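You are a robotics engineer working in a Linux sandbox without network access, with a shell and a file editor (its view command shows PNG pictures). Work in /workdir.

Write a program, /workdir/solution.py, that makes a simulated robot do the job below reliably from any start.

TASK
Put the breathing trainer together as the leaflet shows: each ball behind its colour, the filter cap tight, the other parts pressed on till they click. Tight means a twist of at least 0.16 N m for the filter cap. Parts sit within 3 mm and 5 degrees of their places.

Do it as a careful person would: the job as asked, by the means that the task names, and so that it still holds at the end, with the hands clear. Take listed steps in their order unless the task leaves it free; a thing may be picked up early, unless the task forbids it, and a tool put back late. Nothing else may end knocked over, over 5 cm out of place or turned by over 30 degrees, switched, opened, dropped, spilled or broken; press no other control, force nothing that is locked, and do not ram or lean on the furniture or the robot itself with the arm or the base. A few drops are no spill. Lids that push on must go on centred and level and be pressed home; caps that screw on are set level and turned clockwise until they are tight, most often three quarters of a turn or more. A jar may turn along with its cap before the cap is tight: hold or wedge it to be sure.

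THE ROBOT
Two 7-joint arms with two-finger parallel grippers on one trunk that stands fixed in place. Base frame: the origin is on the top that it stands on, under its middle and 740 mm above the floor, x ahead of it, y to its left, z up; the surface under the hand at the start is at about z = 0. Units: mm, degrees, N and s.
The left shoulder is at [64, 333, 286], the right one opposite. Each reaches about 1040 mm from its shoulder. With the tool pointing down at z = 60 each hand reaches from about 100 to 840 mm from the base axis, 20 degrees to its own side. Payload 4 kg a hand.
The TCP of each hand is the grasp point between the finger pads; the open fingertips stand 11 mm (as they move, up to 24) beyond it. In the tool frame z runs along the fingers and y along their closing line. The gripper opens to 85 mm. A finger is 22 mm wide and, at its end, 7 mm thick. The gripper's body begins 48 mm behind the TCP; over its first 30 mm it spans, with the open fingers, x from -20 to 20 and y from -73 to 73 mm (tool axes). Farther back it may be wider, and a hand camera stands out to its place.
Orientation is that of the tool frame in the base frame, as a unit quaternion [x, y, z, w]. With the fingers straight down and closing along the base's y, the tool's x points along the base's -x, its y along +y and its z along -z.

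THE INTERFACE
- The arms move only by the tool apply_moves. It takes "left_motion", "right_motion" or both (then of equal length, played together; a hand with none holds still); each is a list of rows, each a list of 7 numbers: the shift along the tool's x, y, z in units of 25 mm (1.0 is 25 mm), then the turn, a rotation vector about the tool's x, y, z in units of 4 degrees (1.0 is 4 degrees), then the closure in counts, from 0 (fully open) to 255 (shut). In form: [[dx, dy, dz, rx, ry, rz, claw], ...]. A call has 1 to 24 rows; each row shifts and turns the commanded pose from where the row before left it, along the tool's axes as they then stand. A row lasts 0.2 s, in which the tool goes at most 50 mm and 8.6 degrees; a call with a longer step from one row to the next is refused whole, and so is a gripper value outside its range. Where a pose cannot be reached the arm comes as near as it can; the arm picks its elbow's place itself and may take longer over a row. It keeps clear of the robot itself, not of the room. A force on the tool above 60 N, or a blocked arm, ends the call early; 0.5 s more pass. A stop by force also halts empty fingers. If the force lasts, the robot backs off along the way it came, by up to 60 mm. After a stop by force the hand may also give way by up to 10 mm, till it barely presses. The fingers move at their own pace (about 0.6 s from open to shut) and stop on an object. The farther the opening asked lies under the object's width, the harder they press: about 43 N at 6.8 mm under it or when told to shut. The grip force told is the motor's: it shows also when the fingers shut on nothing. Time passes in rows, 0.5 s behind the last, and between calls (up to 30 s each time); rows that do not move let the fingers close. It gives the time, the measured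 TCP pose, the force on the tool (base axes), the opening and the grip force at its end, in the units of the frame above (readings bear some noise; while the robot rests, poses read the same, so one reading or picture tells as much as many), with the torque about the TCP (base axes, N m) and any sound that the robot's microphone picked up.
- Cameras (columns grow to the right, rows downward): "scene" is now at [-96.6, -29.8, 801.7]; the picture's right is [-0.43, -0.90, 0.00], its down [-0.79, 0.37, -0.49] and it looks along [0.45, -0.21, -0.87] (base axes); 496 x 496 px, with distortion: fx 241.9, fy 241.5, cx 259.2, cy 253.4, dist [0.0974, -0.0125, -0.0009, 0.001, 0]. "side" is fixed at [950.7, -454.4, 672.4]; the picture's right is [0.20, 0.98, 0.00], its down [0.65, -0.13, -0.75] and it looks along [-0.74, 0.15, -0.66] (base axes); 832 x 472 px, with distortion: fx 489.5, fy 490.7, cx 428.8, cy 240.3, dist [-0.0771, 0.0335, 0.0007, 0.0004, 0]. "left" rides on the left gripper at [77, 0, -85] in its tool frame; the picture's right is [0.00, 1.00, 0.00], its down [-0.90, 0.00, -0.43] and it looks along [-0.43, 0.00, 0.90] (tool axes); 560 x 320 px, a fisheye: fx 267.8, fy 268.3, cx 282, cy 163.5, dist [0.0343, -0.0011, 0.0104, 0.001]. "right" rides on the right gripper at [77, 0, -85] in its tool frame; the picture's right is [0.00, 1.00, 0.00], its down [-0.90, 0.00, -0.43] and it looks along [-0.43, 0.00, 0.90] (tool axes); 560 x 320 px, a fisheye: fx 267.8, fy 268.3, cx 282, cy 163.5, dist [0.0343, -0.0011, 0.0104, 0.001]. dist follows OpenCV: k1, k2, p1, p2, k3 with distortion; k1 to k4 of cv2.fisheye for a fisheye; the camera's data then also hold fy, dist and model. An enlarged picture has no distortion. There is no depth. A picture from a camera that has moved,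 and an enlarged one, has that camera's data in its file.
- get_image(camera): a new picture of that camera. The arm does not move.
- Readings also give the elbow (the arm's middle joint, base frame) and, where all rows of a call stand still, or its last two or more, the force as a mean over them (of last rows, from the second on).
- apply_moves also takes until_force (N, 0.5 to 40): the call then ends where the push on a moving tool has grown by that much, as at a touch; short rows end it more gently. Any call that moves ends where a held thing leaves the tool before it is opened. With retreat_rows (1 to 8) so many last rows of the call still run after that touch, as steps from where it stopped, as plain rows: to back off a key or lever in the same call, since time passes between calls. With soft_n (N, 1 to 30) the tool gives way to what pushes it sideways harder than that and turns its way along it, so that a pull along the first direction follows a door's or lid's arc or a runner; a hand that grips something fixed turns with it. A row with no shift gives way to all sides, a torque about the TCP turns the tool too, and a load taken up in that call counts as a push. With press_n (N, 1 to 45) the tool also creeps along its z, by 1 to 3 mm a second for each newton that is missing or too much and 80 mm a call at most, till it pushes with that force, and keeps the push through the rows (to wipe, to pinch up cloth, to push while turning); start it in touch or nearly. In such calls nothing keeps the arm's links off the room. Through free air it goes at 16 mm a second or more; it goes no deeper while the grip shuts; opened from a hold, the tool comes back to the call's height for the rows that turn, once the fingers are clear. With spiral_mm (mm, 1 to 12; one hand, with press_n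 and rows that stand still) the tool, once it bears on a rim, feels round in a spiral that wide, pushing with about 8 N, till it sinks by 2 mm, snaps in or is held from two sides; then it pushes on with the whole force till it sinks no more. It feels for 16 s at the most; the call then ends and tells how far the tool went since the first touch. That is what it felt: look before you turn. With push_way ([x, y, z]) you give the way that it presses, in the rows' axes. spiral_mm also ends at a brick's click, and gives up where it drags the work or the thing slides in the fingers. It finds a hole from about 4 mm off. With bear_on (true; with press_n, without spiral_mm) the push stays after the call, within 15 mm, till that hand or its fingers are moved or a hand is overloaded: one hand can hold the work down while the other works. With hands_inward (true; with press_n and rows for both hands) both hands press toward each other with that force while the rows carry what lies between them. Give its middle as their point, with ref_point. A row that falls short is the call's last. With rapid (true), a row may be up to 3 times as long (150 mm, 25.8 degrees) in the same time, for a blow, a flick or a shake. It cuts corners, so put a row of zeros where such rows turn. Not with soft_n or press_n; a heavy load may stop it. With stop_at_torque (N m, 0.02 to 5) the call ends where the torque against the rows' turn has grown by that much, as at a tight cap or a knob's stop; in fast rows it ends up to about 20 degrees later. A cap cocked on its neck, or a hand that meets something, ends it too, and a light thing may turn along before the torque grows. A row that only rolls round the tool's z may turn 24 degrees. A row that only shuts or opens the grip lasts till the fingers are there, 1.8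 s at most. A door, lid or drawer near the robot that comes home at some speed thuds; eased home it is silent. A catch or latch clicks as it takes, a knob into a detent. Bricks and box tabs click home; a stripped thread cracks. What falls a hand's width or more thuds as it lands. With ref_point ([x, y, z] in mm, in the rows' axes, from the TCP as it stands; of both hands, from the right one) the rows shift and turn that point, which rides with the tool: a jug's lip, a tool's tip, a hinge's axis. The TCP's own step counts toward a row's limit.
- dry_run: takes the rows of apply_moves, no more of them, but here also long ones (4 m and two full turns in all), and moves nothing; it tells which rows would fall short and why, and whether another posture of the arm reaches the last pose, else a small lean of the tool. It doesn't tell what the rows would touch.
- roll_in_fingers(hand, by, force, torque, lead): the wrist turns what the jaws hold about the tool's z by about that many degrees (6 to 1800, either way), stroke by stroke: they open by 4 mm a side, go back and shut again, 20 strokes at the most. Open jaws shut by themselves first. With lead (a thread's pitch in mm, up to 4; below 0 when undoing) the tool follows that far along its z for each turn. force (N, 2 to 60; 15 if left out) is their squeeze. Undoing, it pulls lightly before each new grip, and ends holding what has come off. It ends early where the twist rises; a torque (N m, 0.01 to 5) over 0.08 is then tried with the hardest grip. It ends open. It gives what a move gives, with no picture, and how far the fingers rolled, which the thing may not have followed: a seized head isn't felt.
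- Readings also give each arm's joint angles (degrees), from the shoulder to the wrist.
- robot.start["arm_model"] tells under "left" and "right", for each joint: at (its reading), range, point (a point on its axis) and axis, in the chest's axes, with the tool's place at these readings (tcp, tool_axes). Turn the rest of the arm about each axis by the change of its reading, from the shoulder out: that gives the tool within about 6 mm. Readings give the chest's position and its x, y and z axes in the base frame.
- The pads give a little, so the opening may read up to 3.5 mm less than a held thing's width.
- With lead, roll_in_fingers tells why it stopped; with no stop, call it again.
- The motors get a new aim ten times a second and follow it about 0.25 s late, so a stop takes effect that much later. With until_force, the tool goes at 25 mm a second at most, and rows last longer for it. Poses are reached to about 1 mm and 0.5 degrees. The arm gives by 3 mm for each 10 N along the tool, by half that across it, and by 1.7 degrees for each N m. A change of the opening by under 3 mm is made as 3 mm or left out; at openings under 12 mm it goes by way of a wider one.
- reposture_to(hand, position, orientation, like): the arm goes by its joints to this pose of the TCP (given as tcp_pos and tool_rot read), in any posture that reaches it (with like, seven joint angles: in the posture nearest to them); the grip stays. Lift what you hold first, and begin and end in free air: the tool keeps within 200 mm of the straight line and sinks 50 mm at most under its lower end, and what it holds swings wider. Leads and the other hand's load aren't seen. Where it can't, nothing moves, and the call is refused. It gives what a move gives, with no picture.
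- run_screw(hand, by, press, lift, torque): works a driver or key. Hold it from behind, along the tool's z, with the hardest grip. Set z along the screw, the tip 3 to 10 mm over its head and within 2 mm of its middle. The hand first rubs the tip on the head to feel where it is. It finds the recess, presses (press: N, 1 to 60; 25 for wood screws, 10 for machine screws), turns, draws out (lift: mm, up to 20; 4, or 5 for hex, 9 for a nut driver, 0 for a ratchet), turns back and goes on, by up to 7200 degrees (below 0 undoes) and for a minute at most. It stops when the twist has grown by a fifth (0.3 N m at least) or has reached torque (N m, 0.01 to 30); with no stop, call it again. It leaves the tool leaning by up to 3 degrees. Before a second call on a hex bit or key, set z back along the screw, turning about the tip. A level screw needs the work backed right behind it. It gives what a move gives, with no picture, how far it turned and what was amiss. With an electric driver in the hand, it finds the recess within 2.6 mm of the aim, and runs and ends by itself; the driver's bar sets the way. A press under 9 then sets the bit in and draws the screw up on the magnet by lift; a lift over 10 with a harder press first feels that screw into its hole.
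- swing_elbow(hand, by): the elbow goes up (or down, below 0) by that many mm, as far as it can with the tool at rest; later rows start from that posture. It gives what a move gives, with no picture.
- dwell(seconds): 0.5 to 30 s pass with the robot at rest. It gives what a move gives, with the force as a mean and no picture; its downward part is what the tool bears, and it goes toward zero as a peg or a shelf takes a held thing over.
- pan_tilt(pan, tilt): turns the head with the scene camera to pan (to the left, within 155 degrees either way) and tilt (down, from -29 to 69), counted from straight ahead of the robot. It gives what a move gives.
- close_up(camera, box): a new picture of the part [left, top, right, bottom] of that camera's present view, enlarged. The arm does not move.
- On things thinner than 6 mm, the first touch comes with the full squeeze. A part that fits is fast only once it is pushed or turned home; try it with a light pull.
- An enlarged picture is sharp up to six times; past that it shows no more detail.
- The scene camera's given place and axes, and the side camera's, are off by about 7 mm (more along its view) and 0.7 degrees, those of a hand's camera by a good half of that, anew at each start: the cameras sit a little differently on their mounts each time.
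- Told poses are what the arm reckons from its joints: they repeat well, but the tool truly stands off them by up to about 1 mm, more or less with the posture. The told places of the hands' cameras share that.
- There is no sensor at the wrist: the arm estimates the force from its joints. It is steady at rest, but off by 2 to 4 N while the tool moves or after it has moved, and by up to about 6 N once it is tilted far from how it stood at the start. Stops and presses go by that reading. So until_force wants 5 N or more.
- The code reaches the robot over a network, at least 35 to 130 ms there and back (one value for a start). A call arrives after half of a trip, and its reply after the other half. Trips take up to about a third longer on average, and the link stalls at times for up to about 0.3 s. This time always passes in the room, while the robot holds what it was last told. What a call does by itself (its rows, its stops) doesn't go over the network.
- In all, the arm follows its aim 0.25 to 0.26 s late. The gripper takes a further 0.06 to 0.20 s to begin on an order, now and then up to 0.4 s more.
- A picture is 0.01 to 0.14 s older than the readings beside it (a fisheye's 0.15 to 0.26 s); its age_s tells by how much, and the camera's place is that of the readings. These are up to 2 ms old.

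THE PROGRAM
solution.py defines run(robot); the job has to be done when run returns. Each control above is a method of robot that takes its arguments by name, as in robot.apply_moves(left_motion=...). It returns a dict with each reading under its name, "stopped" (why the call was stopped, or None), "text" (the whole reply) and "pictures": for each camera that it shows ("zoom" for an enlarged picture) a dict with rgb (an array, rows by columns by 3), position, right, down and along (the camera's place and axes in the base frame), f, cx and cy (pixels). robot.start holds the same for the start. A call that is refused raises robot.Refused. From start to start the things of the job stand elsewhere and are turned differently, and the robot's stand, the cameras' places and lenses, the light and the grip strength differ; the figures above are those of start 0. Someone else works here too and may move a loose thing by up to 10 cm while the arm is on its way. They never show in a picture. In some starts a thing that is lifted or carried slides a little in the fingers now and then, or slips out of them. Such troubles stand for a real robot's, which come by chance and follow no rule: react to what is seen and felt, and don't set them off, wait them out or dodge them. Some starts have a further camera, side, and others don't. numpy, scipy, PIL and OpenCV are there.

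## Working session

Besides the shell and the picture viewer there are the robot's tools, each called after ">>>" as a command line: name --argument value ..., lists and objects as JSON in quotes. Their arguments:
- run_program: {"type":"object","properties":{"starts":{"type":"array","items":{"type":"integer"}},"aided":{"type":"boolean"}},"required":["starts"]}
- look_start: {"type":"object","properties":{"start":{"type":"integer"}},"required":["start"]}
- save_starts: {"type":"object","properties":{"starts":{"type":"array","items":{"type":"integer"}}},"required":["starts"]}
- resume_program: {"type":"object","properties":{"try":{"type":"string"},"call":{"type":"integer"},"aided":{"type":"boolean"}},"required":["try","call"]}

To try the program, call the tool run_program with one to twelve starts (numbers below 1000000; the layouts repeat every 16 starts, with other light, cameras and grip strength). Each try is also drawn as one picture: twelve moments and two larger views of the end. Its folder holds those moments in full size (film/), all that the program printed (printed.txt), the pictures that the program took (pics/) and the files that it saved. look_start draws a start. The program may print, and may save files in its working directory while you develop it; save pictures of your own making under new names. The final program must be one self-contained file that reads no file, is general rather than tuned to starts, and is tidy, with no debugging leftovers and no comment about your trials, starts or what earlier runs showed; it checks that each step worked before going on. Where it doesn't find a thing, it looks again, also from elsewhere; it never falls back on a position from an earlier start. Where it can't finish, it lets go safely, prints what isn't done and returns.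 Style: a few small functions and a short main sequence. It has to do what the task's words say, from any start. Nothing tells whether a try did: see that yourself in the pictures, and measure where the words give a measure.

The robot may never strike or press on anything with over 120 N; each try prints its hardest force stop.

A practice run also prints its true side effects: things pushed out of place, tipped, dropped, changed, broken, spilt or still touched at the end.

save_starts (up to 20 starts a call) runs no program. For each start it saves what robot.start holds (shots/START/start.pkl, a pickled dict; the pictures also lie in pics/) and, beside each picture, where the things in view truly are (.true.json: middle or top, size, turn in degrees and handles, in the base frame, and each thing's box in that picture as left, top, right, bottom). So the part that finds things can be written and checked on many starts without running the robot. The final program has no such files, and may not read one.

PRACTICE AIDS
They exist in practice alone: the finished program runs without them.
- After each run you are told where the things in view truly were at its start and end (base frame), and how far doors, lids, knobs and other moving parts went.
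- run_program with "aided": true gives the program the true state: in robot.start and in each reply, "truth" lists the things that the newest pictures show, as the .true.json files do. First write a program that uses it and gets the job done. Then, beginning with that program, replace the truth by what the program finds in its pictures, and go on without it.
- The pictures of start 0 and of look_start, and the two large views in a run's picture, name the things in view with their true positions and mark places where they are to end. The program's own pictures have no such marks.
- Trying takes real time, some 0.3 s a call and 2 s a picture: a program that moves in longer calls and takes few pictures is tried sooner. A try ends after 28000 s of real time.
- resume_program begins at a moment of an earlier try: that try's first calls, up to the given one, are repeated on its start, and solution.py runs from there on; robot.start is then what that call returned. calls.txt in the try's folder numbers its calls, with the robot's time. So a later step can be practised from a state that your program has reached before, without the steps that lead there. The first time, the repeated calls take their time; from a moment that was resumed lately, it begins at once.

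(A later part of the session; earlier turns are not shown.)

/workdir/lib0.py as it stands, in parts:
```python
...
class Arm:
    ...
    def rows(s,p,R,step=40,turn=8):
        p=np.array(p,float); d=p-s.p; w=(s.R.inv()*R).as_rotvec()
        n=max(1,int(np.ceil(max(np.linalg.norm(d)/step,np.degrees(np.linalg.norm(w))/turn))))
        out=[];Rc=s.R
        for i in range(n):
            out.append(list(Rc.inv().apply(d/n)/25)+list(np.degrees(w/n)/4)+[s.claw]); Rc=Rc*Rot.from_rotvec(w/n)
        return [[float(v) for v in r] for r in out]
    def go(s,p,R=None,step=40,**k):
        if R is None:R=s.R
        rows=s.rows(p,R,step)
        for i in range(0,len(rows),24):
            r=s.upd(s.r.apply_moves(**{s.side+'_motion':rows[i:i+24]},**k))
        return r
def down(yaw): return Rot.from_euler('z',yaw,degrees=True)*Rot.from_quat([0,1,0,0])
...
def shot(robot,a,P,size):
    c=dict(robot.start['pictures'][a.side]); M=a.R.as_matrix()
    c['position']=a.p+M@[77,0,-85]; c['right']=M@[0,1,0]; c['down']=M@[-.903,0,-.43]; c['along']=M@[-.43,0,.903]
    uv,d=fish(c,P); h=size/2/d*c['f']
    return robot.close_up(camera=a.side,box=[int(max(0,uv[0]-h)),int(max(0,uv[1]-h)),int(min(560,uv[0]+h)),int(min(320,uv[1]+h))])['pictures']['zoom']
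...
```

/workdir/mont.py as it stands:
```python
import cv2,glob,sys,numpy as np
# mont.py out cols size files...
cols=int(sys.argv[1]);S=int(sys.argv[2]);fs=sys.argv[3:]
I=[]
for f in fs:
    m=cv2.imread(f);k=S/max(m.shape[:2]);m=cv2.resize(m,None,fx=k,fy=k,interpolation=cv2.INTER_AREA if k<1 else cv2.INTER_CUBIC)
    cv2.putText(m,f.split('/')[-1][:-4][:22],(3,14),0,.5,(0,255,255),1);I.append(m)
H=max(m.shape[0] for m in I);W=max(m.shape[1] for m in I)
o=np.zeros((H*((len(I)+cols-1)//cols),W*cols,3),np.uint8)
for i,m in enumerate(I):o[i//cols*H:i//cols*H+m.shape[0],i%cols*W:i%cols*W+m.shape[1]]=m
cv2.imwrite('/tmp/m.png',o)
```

View /tmp/m.png

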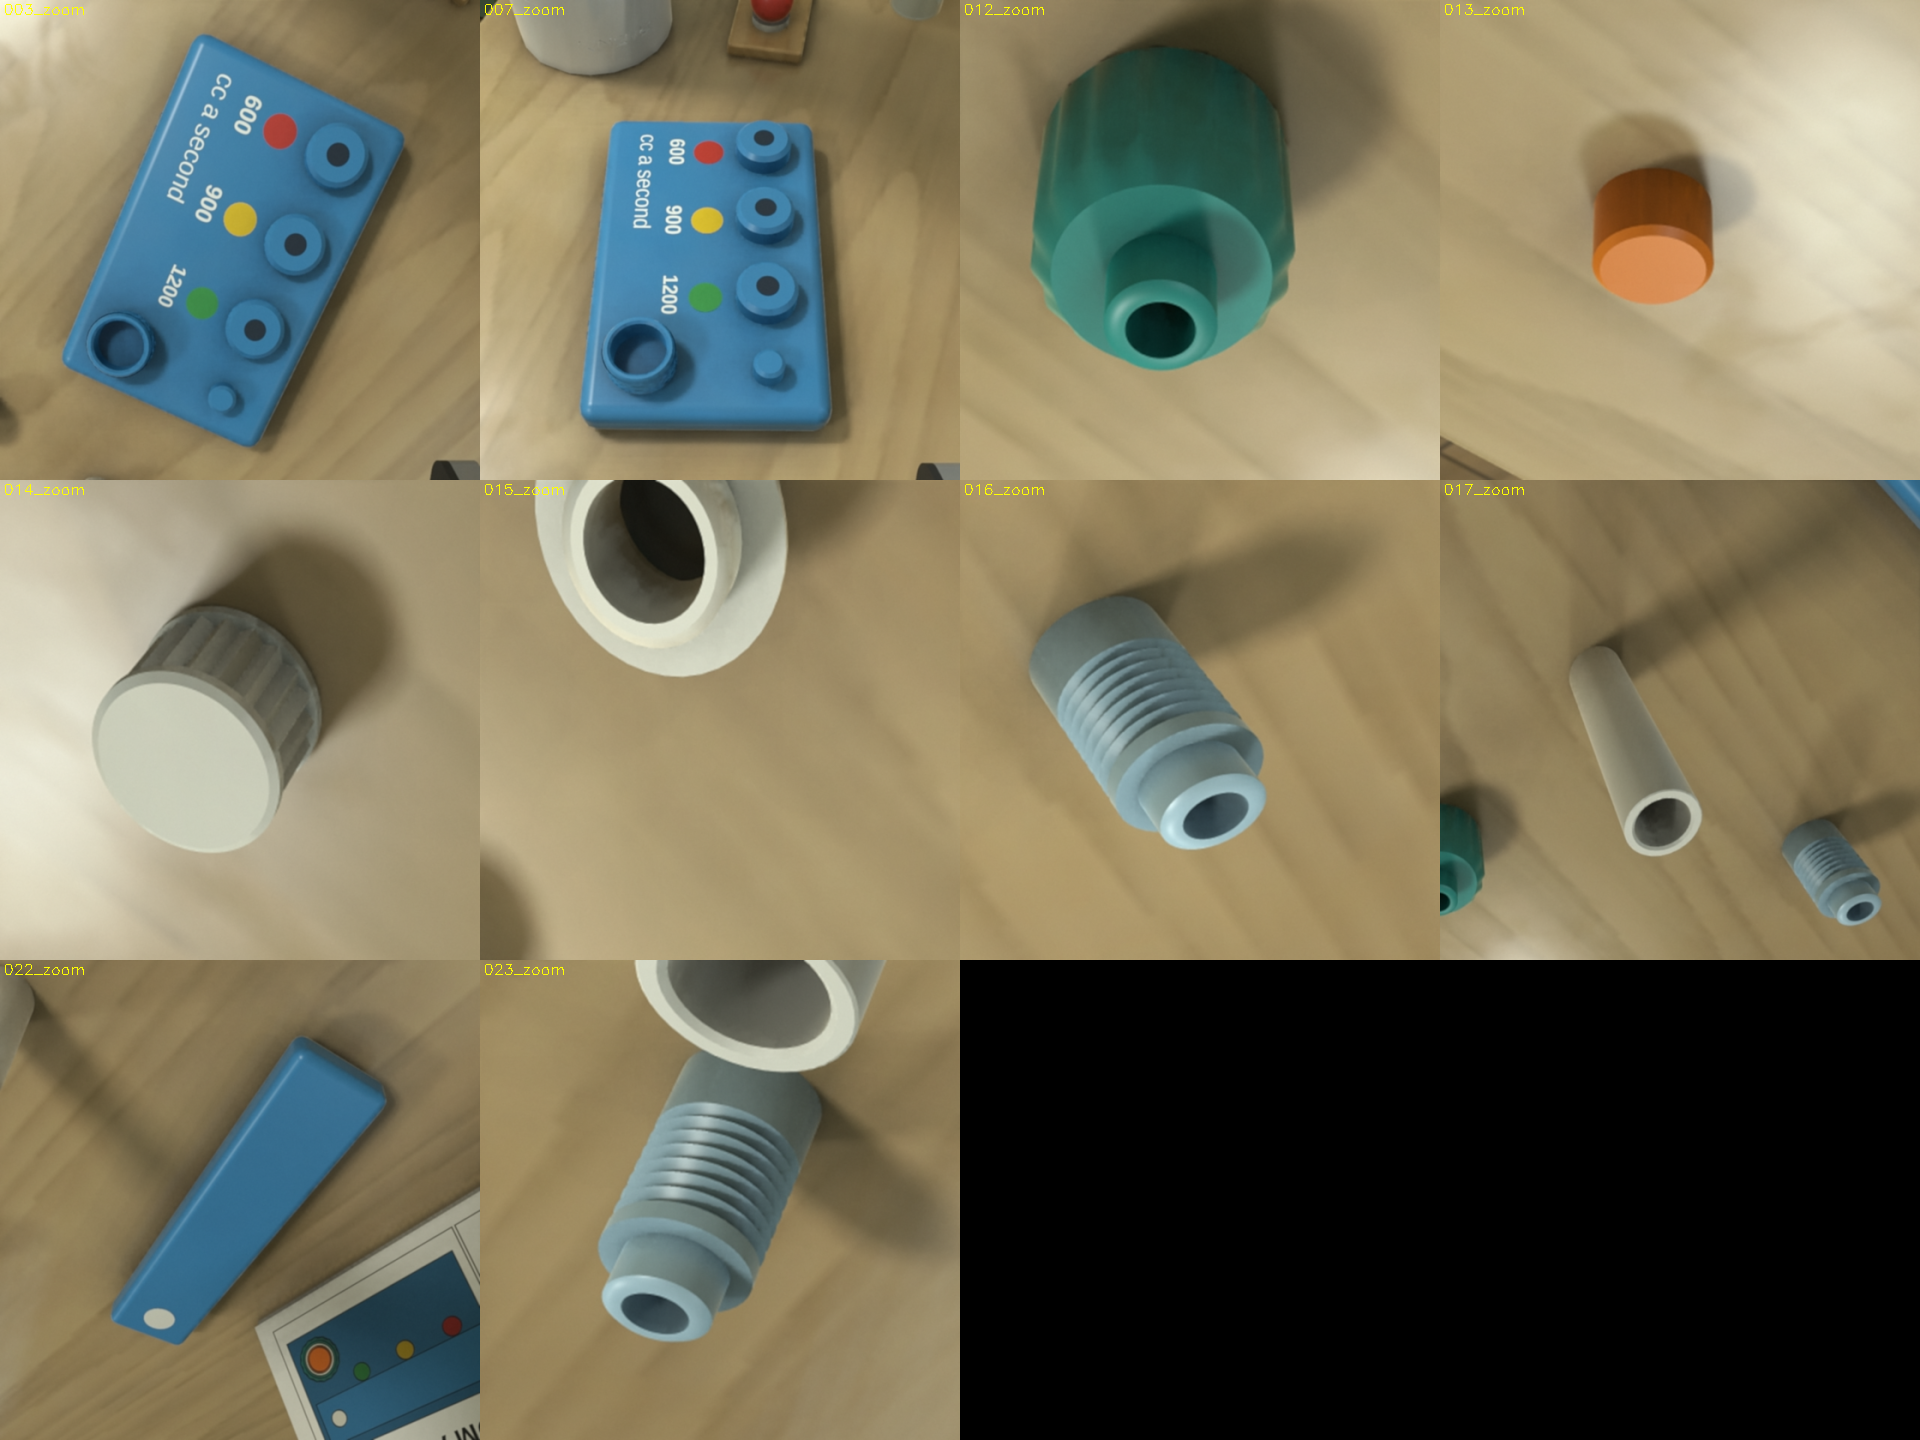

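```bash
cd /workdir; cat > kin.py <<'E'
import numpy as np,pickle
from scipy.spatial.transform import Rotation as Rot
S=pickle.load(open('/workdir/shots/0/start.pkl','rb'))
def fk(side,q,S=S):
    m=S['arm_model'][side]; R=np.eye(3); t=np.array(S['chest position']); pts=[];ax=[]
    for a,p,u,qq in zip(m['at'],m['point'],m['axis'],q):
        p=np.array(p);u=np.array(u);u=u/np.linalg.norm(u)
        pts.append(R@p+t); ax.append(R@u)
        Q=Rot.from_rotvec(u*np.radians(qq-a)).as_matrix()
        t=t+R@(p-Q@p); R=R@Q
    return R@m['tcp']+t, R@np.array(m['tool_axes']).T, np.array(pts),np.array(ax)
if __name__=='__main__':
    np.set_printoptions(precision=2,suppress=True)
    for side in('right','left'):
        for q in ([0]*7,[0,20,0,100,0,60,0],[0,20,0,100,0,60,-90],[30,20,0,100,0,60,-90]):
            p,R,P,A=fk(side,q);print(side,q,p,'x',R[:,0],'z',R[:,2]); 
            if q[1]==0: print(np.c_[P,A])
E
python3 kin.py
cat lib0.py > solution.py; cat >> solution.py <<'E'
def run(robot):
    a=Arm(robot,'right'); T={t['name']:np.array(t['centre']) for t in robot.start['truth']}
    out=[]
    def at(p,R,names):
        r=a.go(p,R); print(np.round(a.p-p,1),np.degrees((a.R.inv()*R).magnitude()).round(1),r['stopped'],r['right_joint angles'])
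        robot.dwell(seconds=.5)
        for m,s in names: out.append((m,shot(robot,a,T[m],s)))
    a.go([400,-650,300])
    R=down(50)*Rot.from_euler('y',-60,degrees=True)
    a.go([330,-720,260],R)
    at([330,-720,125],R,[('filter cap',70),('dust cap',50),('air filter',50),('mouthpiece',60),('ribbed connector',70),('air pipe',130),('top bridge',180)])
    R=down(80)*Rot.from_euler('y',-60,degrees=True)
    at([300,-640,125],R,[('air filter',50),('mouthpiece',60),('trainer base',200),('filter cap',70)])
    robot.close_up(camera='side',box=[360,80,600,240])
    robot.close_up(camera='side',box=[570,0,720,180])
    pickle.dump(out,open('geo.pkl','wb'))
E
```

```text
right [0, 0, 0, 0, 0, 0, 0] [  60.32 -328.65 1330.28] x [-1.  0.  0.] z [ 0. -0.  1.]
[[  60.2  -330.    157.4     0.      0.      1.  ]
 [  60.24 -335.38  285.7    -0.      1.      0.  ]
 [  60.16 -341.74  496.09   -0.      0.     -1.  ]
 [  60.23 -335.31  706.48   -0.      1.      0.  ]
 [  60.25 -328.95  914.84   -0.      0.     -1.  ]
 [  60.3  -328.78 1020.78    0.      1.      0.  ]
 [  60.31 -328.63 1188.18   -0.      0.     -1.  ]]
right [0, 20, 0, 100, 0, 60, 0] [ 476.28 -328.58  214.4 ] x [ 1.  0. -0.] z [-0. -0. -1.]
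right [0, 20, 0, 100, 0, 60, -90] [ 476.27 -328.57  214.4 ] x [ 0. -1.  0.] z [-0. -0. -1.]
right [30, 20, 0, 100, 0, 60, -90] [ 419.81 -120.72  214.4 ] x [ 0.5  -0.87  0.  ] z [-0. -0. -1.]
left [0, 0, 0, 0, 0, 0, 0] [  60.09  328.54 1330.35] x [-1.  0. -0.] z [-0. -0.  1.]
[[  60.2   330.    157.4     0.      0.     -1.  ]
 [  60.24  335.4   285.7     0.      1.      0.  ]
 [  60.2   341.77  496.12   -0.      0.      1.  ]
 [  60.15  335.31  706.5     0.      1.      0.  ]
 [  60.17  328.95  914.96   -0.     -0.      1.  ]
 [  60.14  328.77 1020.85   -0.      1.      0.  ]
 [  60.1   328.6  1188.35   -0.     -0.      1.  ]]
left [0, 20, 0, 100, 0, 60, 0] [476.36 328.55 214.49] x [ 1. -0.  0.] z [ 0.  0. -1.]
left [0, 20, 0, 100, 0, 60, -90] [476.42 328.61 214.49] x [0. 1. 0.] z [ 0.  0. -1.]
left [30, 20, 0, 100, 0, 60, -90] [419.96 120.69 214.49] x [0.5  0.87 0.  ] z [ 0.  0. -1.]
```

>>> run_program --starts '[0]' --aided true

```text
start 0: the program ran to its end; ended at 11 s after 19 calls; force stops 0; side effects: none; picture: runs/006_start0/film.png
truly, at the start (base frame, mm): trainer base middle [254.0, -342.0, 17.0], turned -25.0 degrees; red ball middle [111.0, -237.0, 22.0], turned 55.0 degrees; yellow ball middle [30.0, -180.0, 22.0], turned 55.0 degrees; green ball middle [70.0, -208.0, 22.0], turned 55.0 degrees; air filter middle [329.0, -470.0, 12.0], turned 31.0 degrees; clear tube middle [317.0, -157.0, 53.0], turned -48.0 degrees; clear tube middle [126.0, -142.0, 53.0], turned -16.0 degrees; clear tube middle [13.0, -101.0, 53.0], turned -80.0 degrees; air pipe middle [472.0, -464.0, 53.0], turned -66.0 degrees; top bridge middle [555.0, -392.0, 11.0], turned -32.0 degrees; filter cap middle [413.0, -536.0, 22.0], turned 61.0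 degrees; ribbed connector middle [580.0, -536.0, 25.0], turned -67.0 degrees; mouthpiece middle [381.0, -413.0, 17.0], turned -43.0 degrees; dust cap middle [419.0, -652.0, 8.0], turned -79.0 degrees; leaflet middle [561.0, -161.0, 133.0], turned -47.0 degrees; ball rest middle [70.0, -208.0, 6.0], turned -35.0 degrees
truly, at the end (base frame, mm): trainer base middle [254.0, -342.0, 17.0], turned -25.0 degrees; red ball middle [111.0, -237.0, 22.0], turned 55.0 degrees; yellow ball middle [30.0, -180.0, 22.0], turned 55.0 degrees; green ball middle [70.0, -208.0, 22.0], turned 55.0 degrees; air filter middle [329.0, -470.0, 12.0], turned 31.0 degrees; clear tube middle [317.0, -157.0, 53.0], turned -48.0 degrees; clear tube middle [126.0, -142.0, 53.0], turned -16.0 degrees; clear tube middle [13.0, -101.0, 53.0], turned -80.0 degrees; air pipe middle [472.0, -464.0, 53.0], turned -66.0 degrees; top bridge middle [555.0, -392.0, 11.0], turned -32.0 degrees; filter cap middle [413.0, -536.0, 22.0], turned 61.0 degrees; ribbed connector middle [580.0, -536.0, 25.0], turned -67.0 degrees; mouthpiece middle [381.0, -413.0, 17.0], turned -43.0 degrees; dust cap middle [419.0, -652.0, 8.0], turned -79.0 degrees; leaflet middle [561.0, -161.0, 133.0], turned -47.0 degrees; ball rest middle [70.0, -208.0, 6.0], turned -35.0 degrees
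[ 0.3  0.4 -0.1] 0.3 None [-75.3, 61.3, 11.3, 71.2, -48.2, 99.7, -29.7]
[-0.4 -0.5  0.7] 0.3 None [-67.0, 61.3, 9.2, 70.2, -29.9, 106.3, -17.0]
```

```bash
cd /workdir; python3 mont.py 5 380 runs/006*/pics/*zoom.png; ls runs
```

```text
002_start0
003_start0
004_start0
005_start0
006_start0
```

View /tmp/m.png

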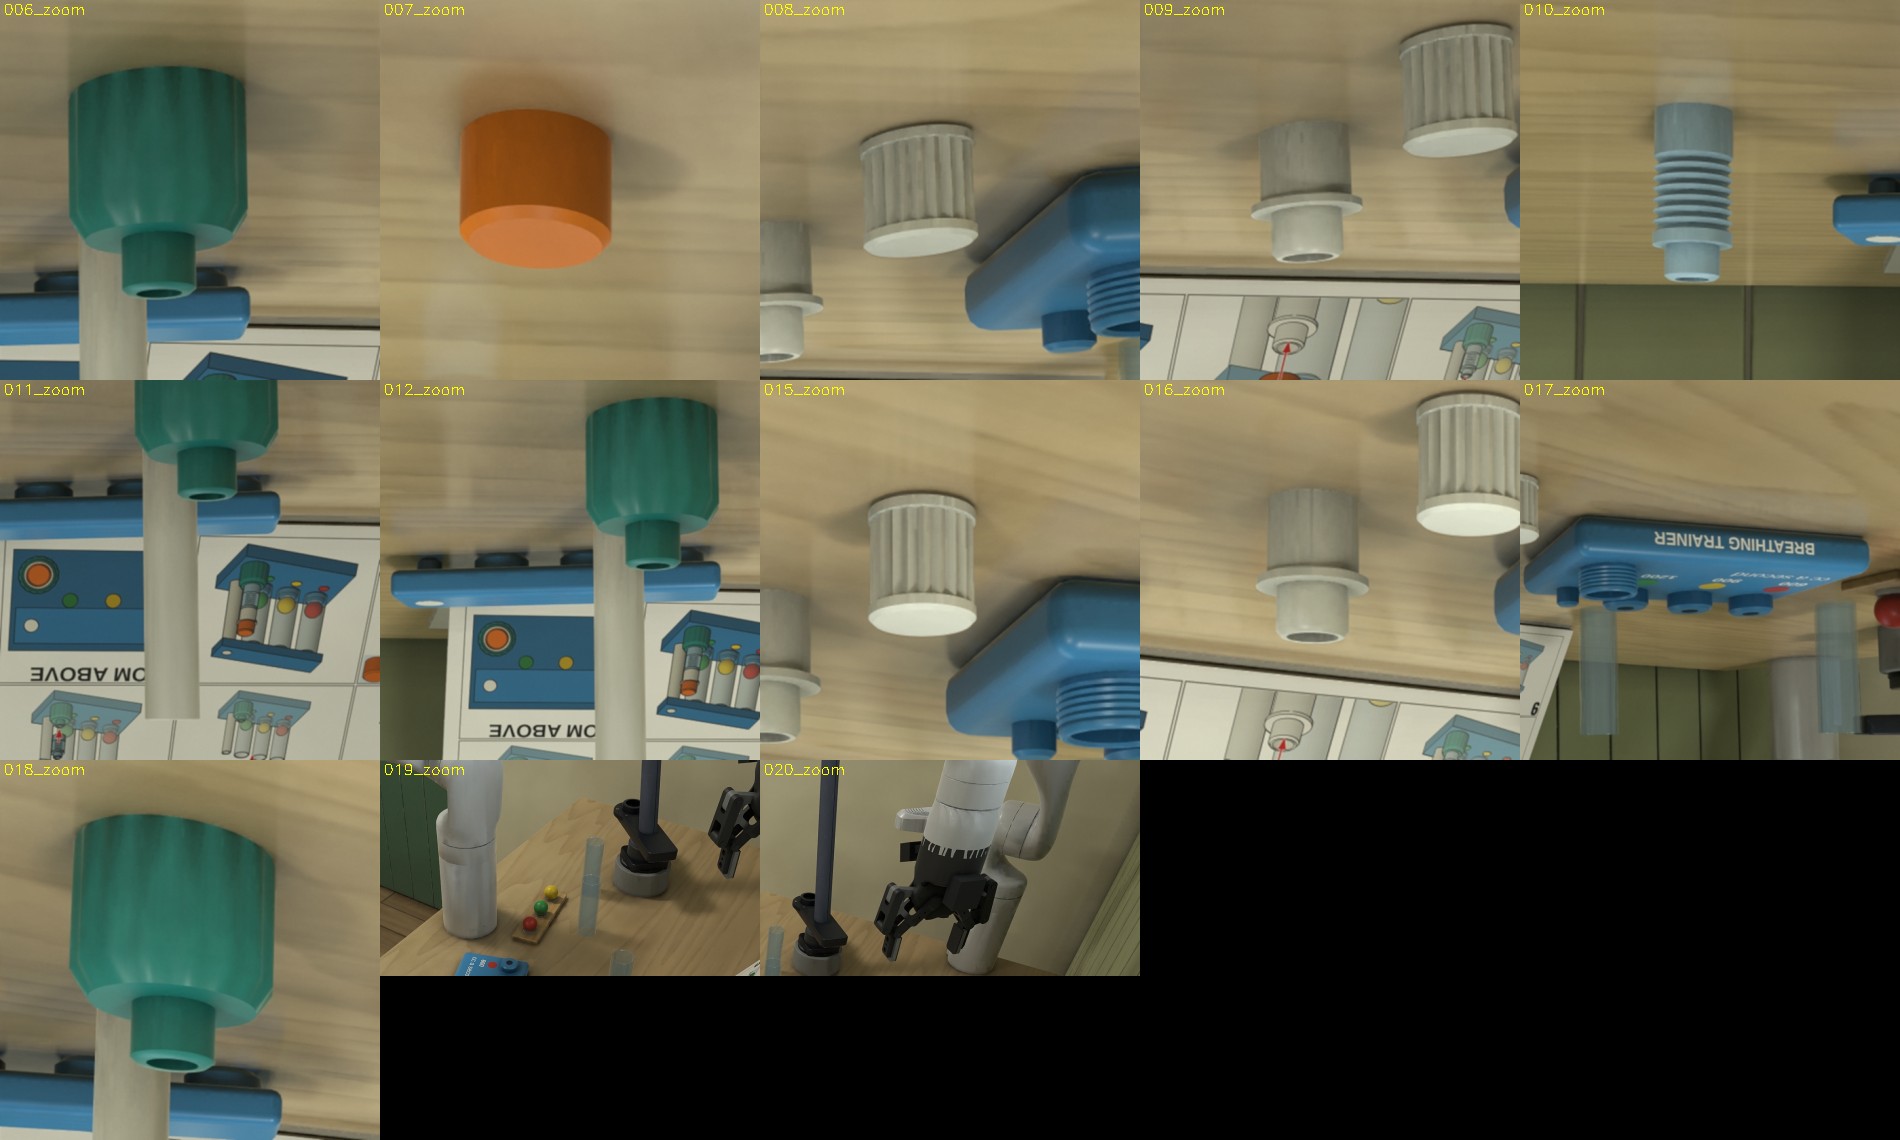

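```bash
cd /workdir; cat > /tmp/b.py <<'E'
import pickle,numpy as np,cv2,json
T={'filter cap':(413,-536),'dust cap':(419,-652),'air filter':(329,-470),'mouthpiece':(381,-413),'ribbed connector':(580,-536)}
G=pickle.load(open('runs/006_start0/geo.pkl','rb'))
def proj(c,P):
    d=P-c['position'];z=d@c['along'];return (c['cx']+c['f']*(d@c['right'])/z).astype('f4'),(c['cy']+c['f']*(d@c['down'])/z).astype('f4')
out=[]
for i in (0,1,7,8,4):
    n,c=G[i];p=np.array([*T[n],0.]);v=p-c['position'];print(n,c['position'],np.degrees(np.arctan2(v[2],np.hypot(*v[:2]))));v[2]=0;v/=np.linalg.norm(v);u=np.array([v[1],-v[0],0])
    k=8;X,Z=np.meshgrid(np.arange(-24,24,1/k),np.arange(60,-12,-1/k))
    m=cv2.remap(c['rgb'][...,::-1],*proj(c,p+X[...,None]*u+Z[...,None]*[0,0,1]),cv2.INTER_CUBIC)
    o=m.copy()
    for x in range(-20,21,5): cv2.line(o,((x+24)*k,0),((x+24)*k,999),(255,255,255) if x else (0,0,255),1)
    for z in range(-10,60,5): cv2.line(o,(0,(60-z)*k),(999,(60-z)*k),(255,255,255) if z%10 else (0,0,255),1)
    out.append(cv2.addWeighted(m,.6,o,.4,0))
cv2.imwrite('/tmp/m.png',np.hstack(out))
E
python3 /tmp/b.py
```

```text
filter cap [ 257.3 -803.8  100.4] -17.957938070926343
dust cap [ 257.3 -803.8  100.4] -24.355481246177895
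air filter [ 279.6 -749.9  101. ] -19.5627270461426
mouthpiece [ 279.6 -749.9  101. ] -16.0172566356943
ribbed connector [ 257.3 -803.7  100.3] -13.453342683140963
```

View /tmp/m.png

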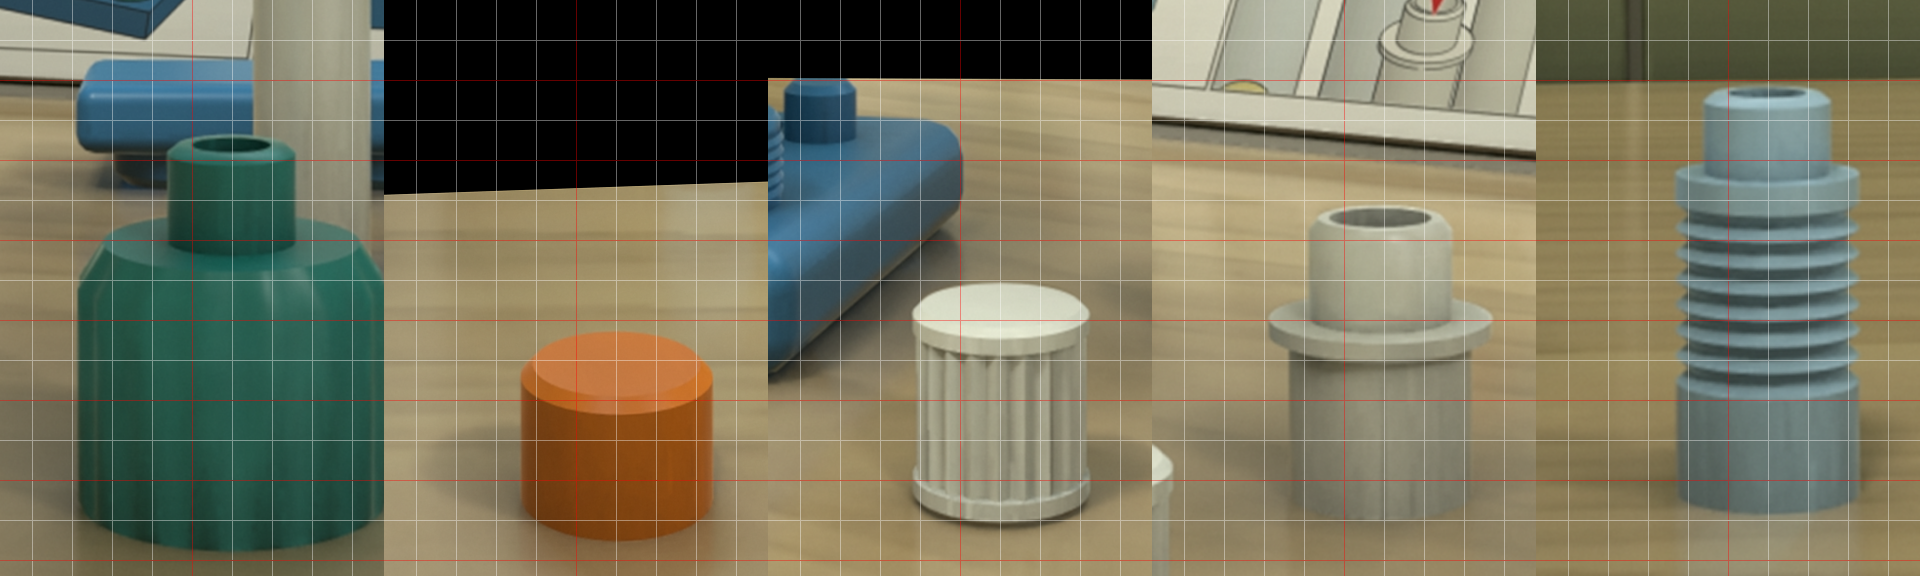

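```bash
cd /workdir; cat > /tmp/b.py <<'E'
import pickle,numpy as np,cv2,json
G=pickle.load(open('runs/005_start0/geo.pkl','rb'));G2=pickle.load(open('runs/006_start0/geo.pkl','rb'))
def proj(c,P):
    d=P-c['position'];z=d@c['along'];return (c['cx']+c['f']*(d@c['right'])/z).astype('f4'),(c['cy']+c['f']*(d@c['down'])/z).astype('f4')
out=[]
def rect(c,p,yaw,z,W,H,k=5):
    a=np.radians(yaw);u=np.array([np.cos(a),np.sin(a),0]);v=np.array([-u[1],u[0],0])
    X,Y=np.meshgrid(np.arange(-W,W,1/k),np.arange(H,-H,-1/k))
    m=cv2.remap(c['rgb'][...,::-1],*proj(c,np.array([*p,z])+X[...,None]*u+Y[...,None]*v),cv2.INTER_CUBIC)
    o=m.copy()
    for x in range(-90,91,10): cv2.line(o,((x+W)*k,0),((x+W)*k,999),(255,255,255) if x else (0,0,255),1)
    for y in range(-60,61,10): cv2.line(o,(0,(H-y)*k),(999,(H-y)*k),(255,255,255) if y else (0,0,255),1)
    return cv2.addWeighted(m,.7,o,.3,0)
a=np.hstack([rect(G[0][1],(254,-342),-25,22,95,65),rect(G[1][1],(254,-342),-25,22,95,65)])
b=np.hstack([rect(G[8][1],(555,-392),-32,22,95,30),cv2.resize(G2[9][1]['rgb'][::-1,::-1,::-1][190:367],(950,300),interpolation=cv2.INTER_CUBIC)])
cv2.imwrite('/tmp/m.png',np.vstack([a,b]))
E
python3 /tmp/b.py
```

```text
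(no output)
```

View /tmp/m.png

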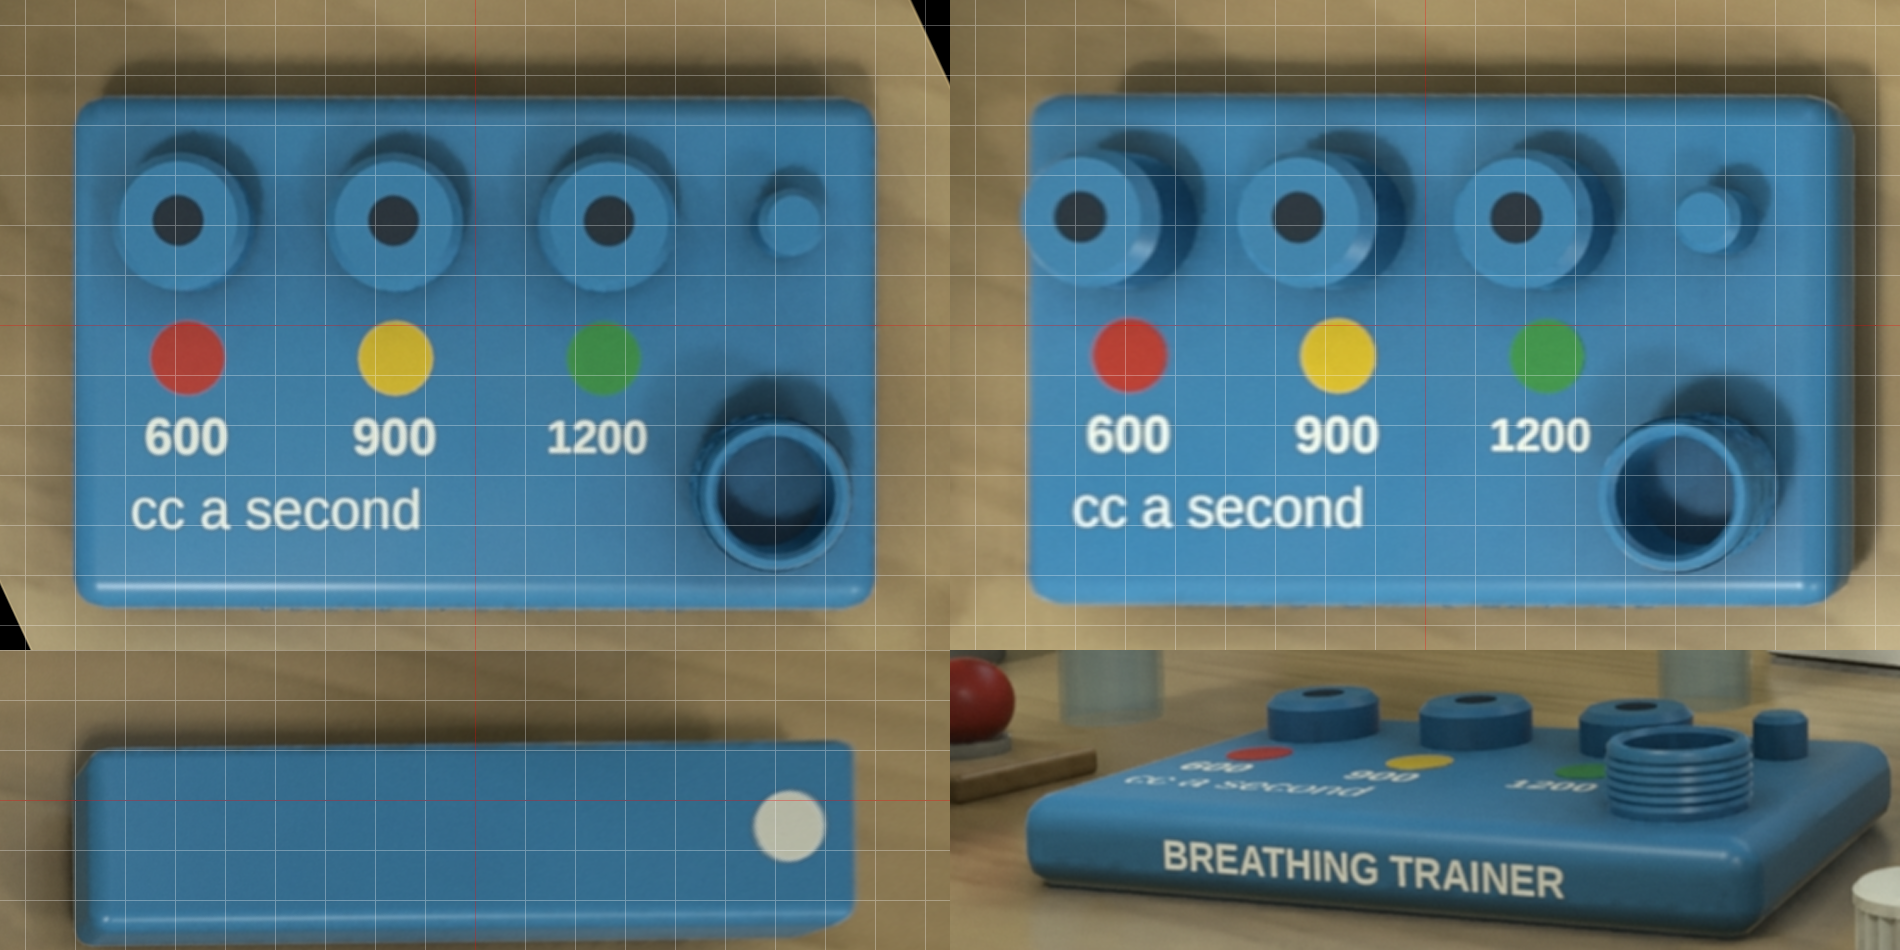

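```bash
cd /workdir; cat > /tmp/b.py <<'E'
import pickle,numpy as np,cv2,json
def proj(c,P):
    d=P-c['position'];z=d@c['along'];x=(d@c['right'])/z;y=(d@c['down'])/z;k=c['dist'];r2=x*x+y*y;g=1+k[0]*r2+k[1]*r2*r2
    bad=(z<0)|(r2>3)
    return np.where(bad,-1,c['cx']+c['f']*x*g).astype('f4'),(c['cy']+c['fy']*y*g).astype('f4')
out=[]
for i,cam in ((0,'scene'),(9,'side'),(4,'scene'),(4,'side')):
    S=pickle.load(open(f'shots/{i}/start.pkl','rb'));c=S['pictures'][cam];print(i,c['position'],S['head pan, tilt'])
    Y,X=np.meshgrid(np.arange(800,-800,-3.2),np.arange(900,-500,-3.2))
    m=cv2.remap(np.ascontiguousarray(c['rgb'][...,::-1]),*proj(c,np.dstack([X,Y,0*X])),cv2.INTER_LINEAR);o=m.copy()
    for x in range(-400,901,200): cv2.line(o,(0,int((900-x)/3.2)),(999,int((900-x)/3.2)),(255,255,255) if x else (0,0,255),1)
    for y in range(-800,801,200): cv2.line(o,(int((800-y)/3.2),0),(int((800-y)/3.2),999),(255,255,255) if y else (0,0,255),1)
    out.append(cv2.addWeighted(m,.6,o,.4,0))
cv2.imwrite('/tmp/m2.png',np.hstack(out))
for i in range(16):
    S=pickle.load(open(f'shots/{i}/start.pkl','rb'));print(i,S['pictures']['scene']['position'],S['head pan, tilt'],S['pictures']['scene']['f'],[ (S['pictures'][k]['f'],S['pictures'][k]['rgb'].shape[:2],S['pictures'][k]['model'],np.round(S['pictures'][k]['position']-S[k+'_tcp_pos']),S['pictures'][k]['along'].round(2)) for k in ('right',)],S['right_tool_rot'])
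E
python3 /tmp/b.py
cat lib0.py > solution.py; cat >> solution.py <<'E'
def run(robot):
    a=Arm(robot,'right')
    def box(P,size):
        c=robot.start['pictures']['side'];d=np.array(P)-c['position'];z=d@c['along'];u=c['cx']+c['f']*(d@c['right'])/z;v=c['cy']+c['f']*(d@c['down'])/z;h=size/2/z*c['f']
        return robot.close_up(camera='side',box=[int(u-h),int(max(0,v-h)),int(u+h),int(v+h)])['pictures']['zoom']
    out=[]
    for yaw in (0,-90,-180):
        a.go([450,-520,200],down(yaw)); 
        for i in range(2):
            r=a.go(a.p,a.R) if i else robot.dwell(seconds=.5); print(r['right_tcp_pos'],r['right_tool_rot'])
        r=a.go([450,-520,200],down(yaw));print(r['right_tcp_pos'],r['right_tool_rot'],r['right_joint angles'],r['right_elbow'])
        out.append(box([450,-520,290],260))
    r=robot.dry_run(right_motion=a.rows([200,-330,100],down(-180),step=200,turn=90)); print({k:v for k,v in r.items()})
    r=robot.dry_run(right_motion=a.rows([400,-400,200],down(-180),step=200,turn=90)); print({k:v for k,v in r.items()})
    r=robot.swing_elbow(hand='right',by=300); print(r['text'])
    pickle.dump(out,open('geo.pkl','wb'))
E
```

```text
0 [-96.6 -29.8 801.7] [-25.2, 60.5]
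9 [ 37.5 264.3 755.9] [-48.9, 60.1]
4 [-97.7  28.9 800.4] [24.9, 61.6]
4 [755.  208.9 868.1] [24.9, 61.6]
0 [-96.6 -29.8 801.7] [-25.2, 60.5] 241.9 [(267.8, (320, 560), 'fisheye', array([-77.,   1.,  84.]), array([ 0.43, -0.  , -0.9 ]))] [0.0, 1.0, 0.0, 0.0]
1 [-85.9 -26.8 811. ] [-19.9, 53.3] 171.6 [(267.8, (320, 560), 'fisheye', array([-77.,   1.,  84.]), array([ 0.43,  0.  , -0.9 ]))] [0.0, 1.0, 0.001, 0.0]
2 [-108.3  -43.4  799.3] [-40.0, 62.5] 248.6 [(267.8, (320, 560), 'fisheye', array([-77.,   1.,  84.]), array([ 0.43,  0.  , -0.9 ]))] [0.0, 1.0, 0.0, 0.0]
3 [-97.4 -31.9 801.8] [-27.0, 60.4] 171.7 [(267.8, (320, 560), 'fisheye', array([-76.,   1.,  84.]), array([ 0.43, -0.  , -0.9 ]))] [0.0, 1.0, 0.0, 0.0]
4 [-97.7  28.9 800.4] [24.9, 61.6] 190.8 [(267.8, (320, 560), 'fisheye', array([-77.,   1.,  84.]), array([ 0.43,  0.  , -0.9 ]))] [0.0, 1.0, 0.001, 0.001]
5 [-112.1  -38.2  794.1] [-38.6, 67.1] 186.5 [(267.8, (320, 560), 'fisheye', array([-76.,   1.,  84.]), array([ 0.43,  0.  , -0.9 ]))] [0.0, 1.0, 0.0, 0.0]
6 [-103.   -39.8  801.2] [-35.0, 61.0] 206.1 [(267.8, (320, 560), 'fisheye', array([-77.,   1.,  84.]), array([ 0.43, -0.  , -0.9 ]))] [0.0, 1.0, 0.0, 0.001]
7 [-92.1 -27.8 805. ] [-22.3, 57.8] 216.9 [(267.8, (320, 560), 'fisheye', array([-76.,   0.,  84.]), array([ 0.43, -0.  , -0.9 ]))] [0.0, 1.0, 0.0, 0.0]
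8 [-116.3  -44.9  795.2] [-45.8, 66.1] 239.6 [(267.8, (320, 560), 'fisheye', array([-77.,   0.,  84.]), array([ 0.43, -0.  , -0.9 ]))] [0.0, 1.0, 0.0, 0.0]
9 [-113.6  -53.3  802.2] [-48.9, 60.1] 183.1 [(267.8, (320, 560), 'fisheye', array([-77.,   1.,  85.]), array([ 0.43,  0.  , -0.9 ]))] [-0.001, 1.0, 0.0, 0.0]
10 [-101.3  -35.9  800.5] [-31.4, 61.5] 178.3 [(267.8, (320, 560), 'fisheye', array([-77.,   1.,  84.]), array([ 0.43,  0.  , -0.9 ]))] [0.001, 1.0, 0.0, 0.0]
11 [-102.8  -30.7  797. ] [-28.2, 64.5] 210.5 [(267.8, (320, 560), 'fisheye', array([-77.,   1.,  84.]), array([ 0.43, -0.  , -0.9 ]))] [0.002, 1.0, -0.001, 0.001]
12 [-109.   -47.5  801.3] [-42.9, 60.8] 209.7 [(267.8, (320, 560), 'fisheye', array([-77.,   1.,  84.]), array([ 0.43, -0.  , -0.9 ]))] [0.0, 1.0, -0.001, 0.0]
13 [-102.   -49.4  808.1] [-40.4, 55.5] 198.7 [(267.8, (320, 560), 'fisheye', array([-77.,   0.,  84.]), array([ 0.43,  0.  , -0.9 ]))] [0.0, 1.0, 0.0, 0.0]
14 [-98.5 -26.5 798.7] [-23.3, 63.0] 193.8 [(267.8, (320, 560), 'fisheye', array([-75.,   1.,  81.]), array([ 0.43, -0.  , -0.9 ]))] [0.0, 1.0, 0.0, 0.0]
15 [-98.8 -30.8 800.2] [-26.8, 61.7] 246.3 [(267.8, (320, 560), 'fisheye', array([-77.,   1.,  84.]), array([ 0.43, -0.  , -0.9 ]))] [0.0, 1.0, 0.0, 0.001]
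```

>>> run_program --starts '[0]' --aided true

```text
start 0: the program ran to its end; ended at 15 s after 18 calls; force stops 0; side effects: none; picture: runs/007_start0/film.png
truly, at the start (base frame, mm): trainer base middle [254.0, -342.0, 17.0], turned -25.0 degrees; red ball middle [111.0, -237.0, 22.0], turned 55.0 degrees; yellow ball middle [30.0, -180.0, 22.0], turned 55.0 degrees; green ball middle [70.0, -208.0, 22.0], turned 55.0 degrees; air filter middle [329.0, -470.0, 12.0], turned 31.0 degrees; clear tube middle [317.0, -157.0, 53.0], turned -48.0 degrees; clear tube middle [126.0, -142.0, 53.0], turned -16.0 degrees; clear tube middle [13.0, -101.0, 53.0], turned -80.0 degrees; air pipe middle [472.0, -464.0, 53.0], turned -66.0 degrees; top bridge middle [555.0, -392.0, 11.0], turned -32.0 degrees; filter cap middle [413.0, -536.0, 22.0], turned 61.0 degrees; ribbed connector middle [580.0, -536.0, 25.0], turned -67.0 degrees; mouthpiece middle [381.0, -413.0, 17.0], turned -43.0 degrees; dust cap middle [419.0, -652.0, 8.0], turned -79.0 degrees; leaflet middle [561.0, -161.0, 133.0], turned -47.0 degrees; ball rest middle [70.0, -208.0, 6.0], turned -35.0 degrees
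truly, at the end (base frame, mm): trainer base middle [254.0, -342.0, 17.0], turned -25.0 degrees; red ball middle [111.0, -237.0, 22.0], turned 55.0 degrees; yellow ball middle [30.0, -180.0, 22.0], turned 55.0 degrees; green ball middle [70.0, -208.0, 22.0], turned 55.0 degrees; air filter middle [329.0, -470.0, 12.0], turned 31.0 degrees; clear tube middle [317.0, -157.0, 53.0], turned -48.0 degrees; clear tube middle [126.0, -142.0, 53.0], turned -16.0 degrees; clear tube middle [13.0, -101.0, 53.0], turned -80.0 degrees; air pipe middle [472.0, -464.0, 53.0], turned -66.0 degrees; top bridge middle [555.0, -392.0, 11.0], turned -32.0 degrees; filter cap middle [413.0, -536.0, 22.0], turned 61.0 degrees; ribbed connector middle [580.0, -536.0, 25.0], turned -67.0 degrees; mouthpiece middle [381.0, -413.0, 17.0], turned -43.0 degrees; dust cap middle [419.0, -652.0, 8.0], turned -79.0 degrees; leaflet middle [561.0, -161.0, 133.0], turned -47.0 degrees; ball rest middle [70.0, -208.0, 6.0], turned -35.0 degrees
 25.0], 'yaw': 55.0, 'tilt': 0, 'foot_top_z': [9.0, 34.0]}, {'name': 'air filter', 'centre': [329.0, -470.0, 12.0], 'size': [22.0, 22.0, 24.0], 'yaw': 31.0, 'tilt': 0, 'foot_top_z': [0.0, 24.0]}, {'name': 'clear tube', 'centre': [317.0, -157.0, 53.0], 'size': [32.0, 32.0, 105.0], 'yaw': -48.0, 'tilt': 0, 'foot_top_z': [0.0, 105.0]}, {'name': 'clear tube', 'centre': [126.0, -142.0, 53.0], 'size': [32.0, 32.0, 105.0], 'yaw': -16.0, 'tilt': 0, 'foot_top_z': [0.0, 105.0]}, {'name': 'clear tube', 'centre': [13.0, -101.0, 53.0], 'size': [32.0, 32.0, 105.0], 'yaw': -80.0, 'tilt': 0, 'foot_top_z': [0.0, 105.0]}, {'name': 'air pipe', 'centre': [472.0, -464.0, 53.0], 'size': [19.0, 19.0, 105.0], 'yaw': -66.0, 'tilt': 0, 'foot_top_z': [0.0, 105.0]}, {'name': 'top bridge',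 'centre': [555.0, -392.0, 11.0], 'size': [156.0, 38.0, 22.0], 'yaw': -32.0, 'tilt': 0, 'foot_top_z': [0.0, 22.0]}, {'name': 'filter cap', 'centre': [413.0, -536.0, 22.0], 'size': [39.0, 39.0, 44.0], 'yaw': 61.0, 'tilt': 0, 'foot_top_z': [0.0, 44.0]}, {'name': 'ribbed connector', 'centre': [580.0, -536.0, 25.0], 'size': [23.0, 23.0, 50.0], 'yaw': -67.0, 'tilt': 0, 'foot_top_z': [0.0, 50.0]}, {'name': 'mouthpiece', 'centre': [381.0, -413.0, 17.0], 'size': [28.0, 28.0, 34.0], 'yaw': -43.0, 'tilt': 0, 'foot_top_z': [0.0, 35.0]}, {'name': 'dust cap', 'centre': [419.0, -652.0, 8.0], 'size': [24.0, 24.0, 16.0], 'yaw': -79.0, 'tilt': 0, 'foot_top_z': [0.0, 17.0]}, {'name': 'leaflet', 'centre': [561.0, -161.0, 133.0], 'size': [420.0, 193.0, 265.0], 'yaw': -47.0, 'tilt': 0, 'foot_top_z': [0.0, 265.0]}, {'name': 'ball rest', 'centre': [70.0, -208.0, 6.0], 'size': [150.0, 44.0, 12.0], 'yaw': -35.0, 'tilt': 0, 'foot_top_z': [0.0, 12.0]}], 'pictures': {}}
t: 14.6
left_tcp_pos: [375.3, -26.5, 272.3]
left_tool_rot: [0.0, 1.0, 0.0, 0.0]
left_ft_force: [0.0, 0.2, 0.0]
left_ft_torque: [0.02, -0.01, 0.03]
left_width: 85.2
left_grasp_force: 0.1
left_joint angles: [50.6, 24.3, 3.4, 81.8, -1.5, 73.9, 133.0]
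left_elbow: [173.9, 199.0, 668.9]
right_tcp_pos: [445.4, -520.9, 199.5]
right_tool_rot: [0.705, 0.709, 0.0, 0.002]
right_ft_force: [2.1, 1.2, -2.4]
right_ft_torque: [-0.16, 0.32, 0.01]
right_width: 85.2
right_grasp_force: 0.0
right_joint angles: [14.9, 77.7, 121.4, 100.8, -70.3, 117.2, -175.6]
right_elbow: [462.0, -238.1, 370.1]
right hand out of reach, approached as far as the arm can: row 1
chest position: [0.2, 0.0, 285.7]
chest axes: [[1.0, 0.0, 0.0], [0.0, 1.0, 0.0], [0.0, 0.0, 1.0]]
head pan, tilt: [-25.2, 60.5]
```

```bash
cd /workdir; python3 mont.py 3 666 runs/007*/pics/*zoom.png; python3 -c "
import cv2,numpy as np
a=cv2.imread('/tmp/m.png');b=cv2.imread('/tmp/m2.png');cv2.imwrite('/tmp/m.png',np.vstack([a,b[:,:a.shape[1]]]))"
```

```text
(no output)
```

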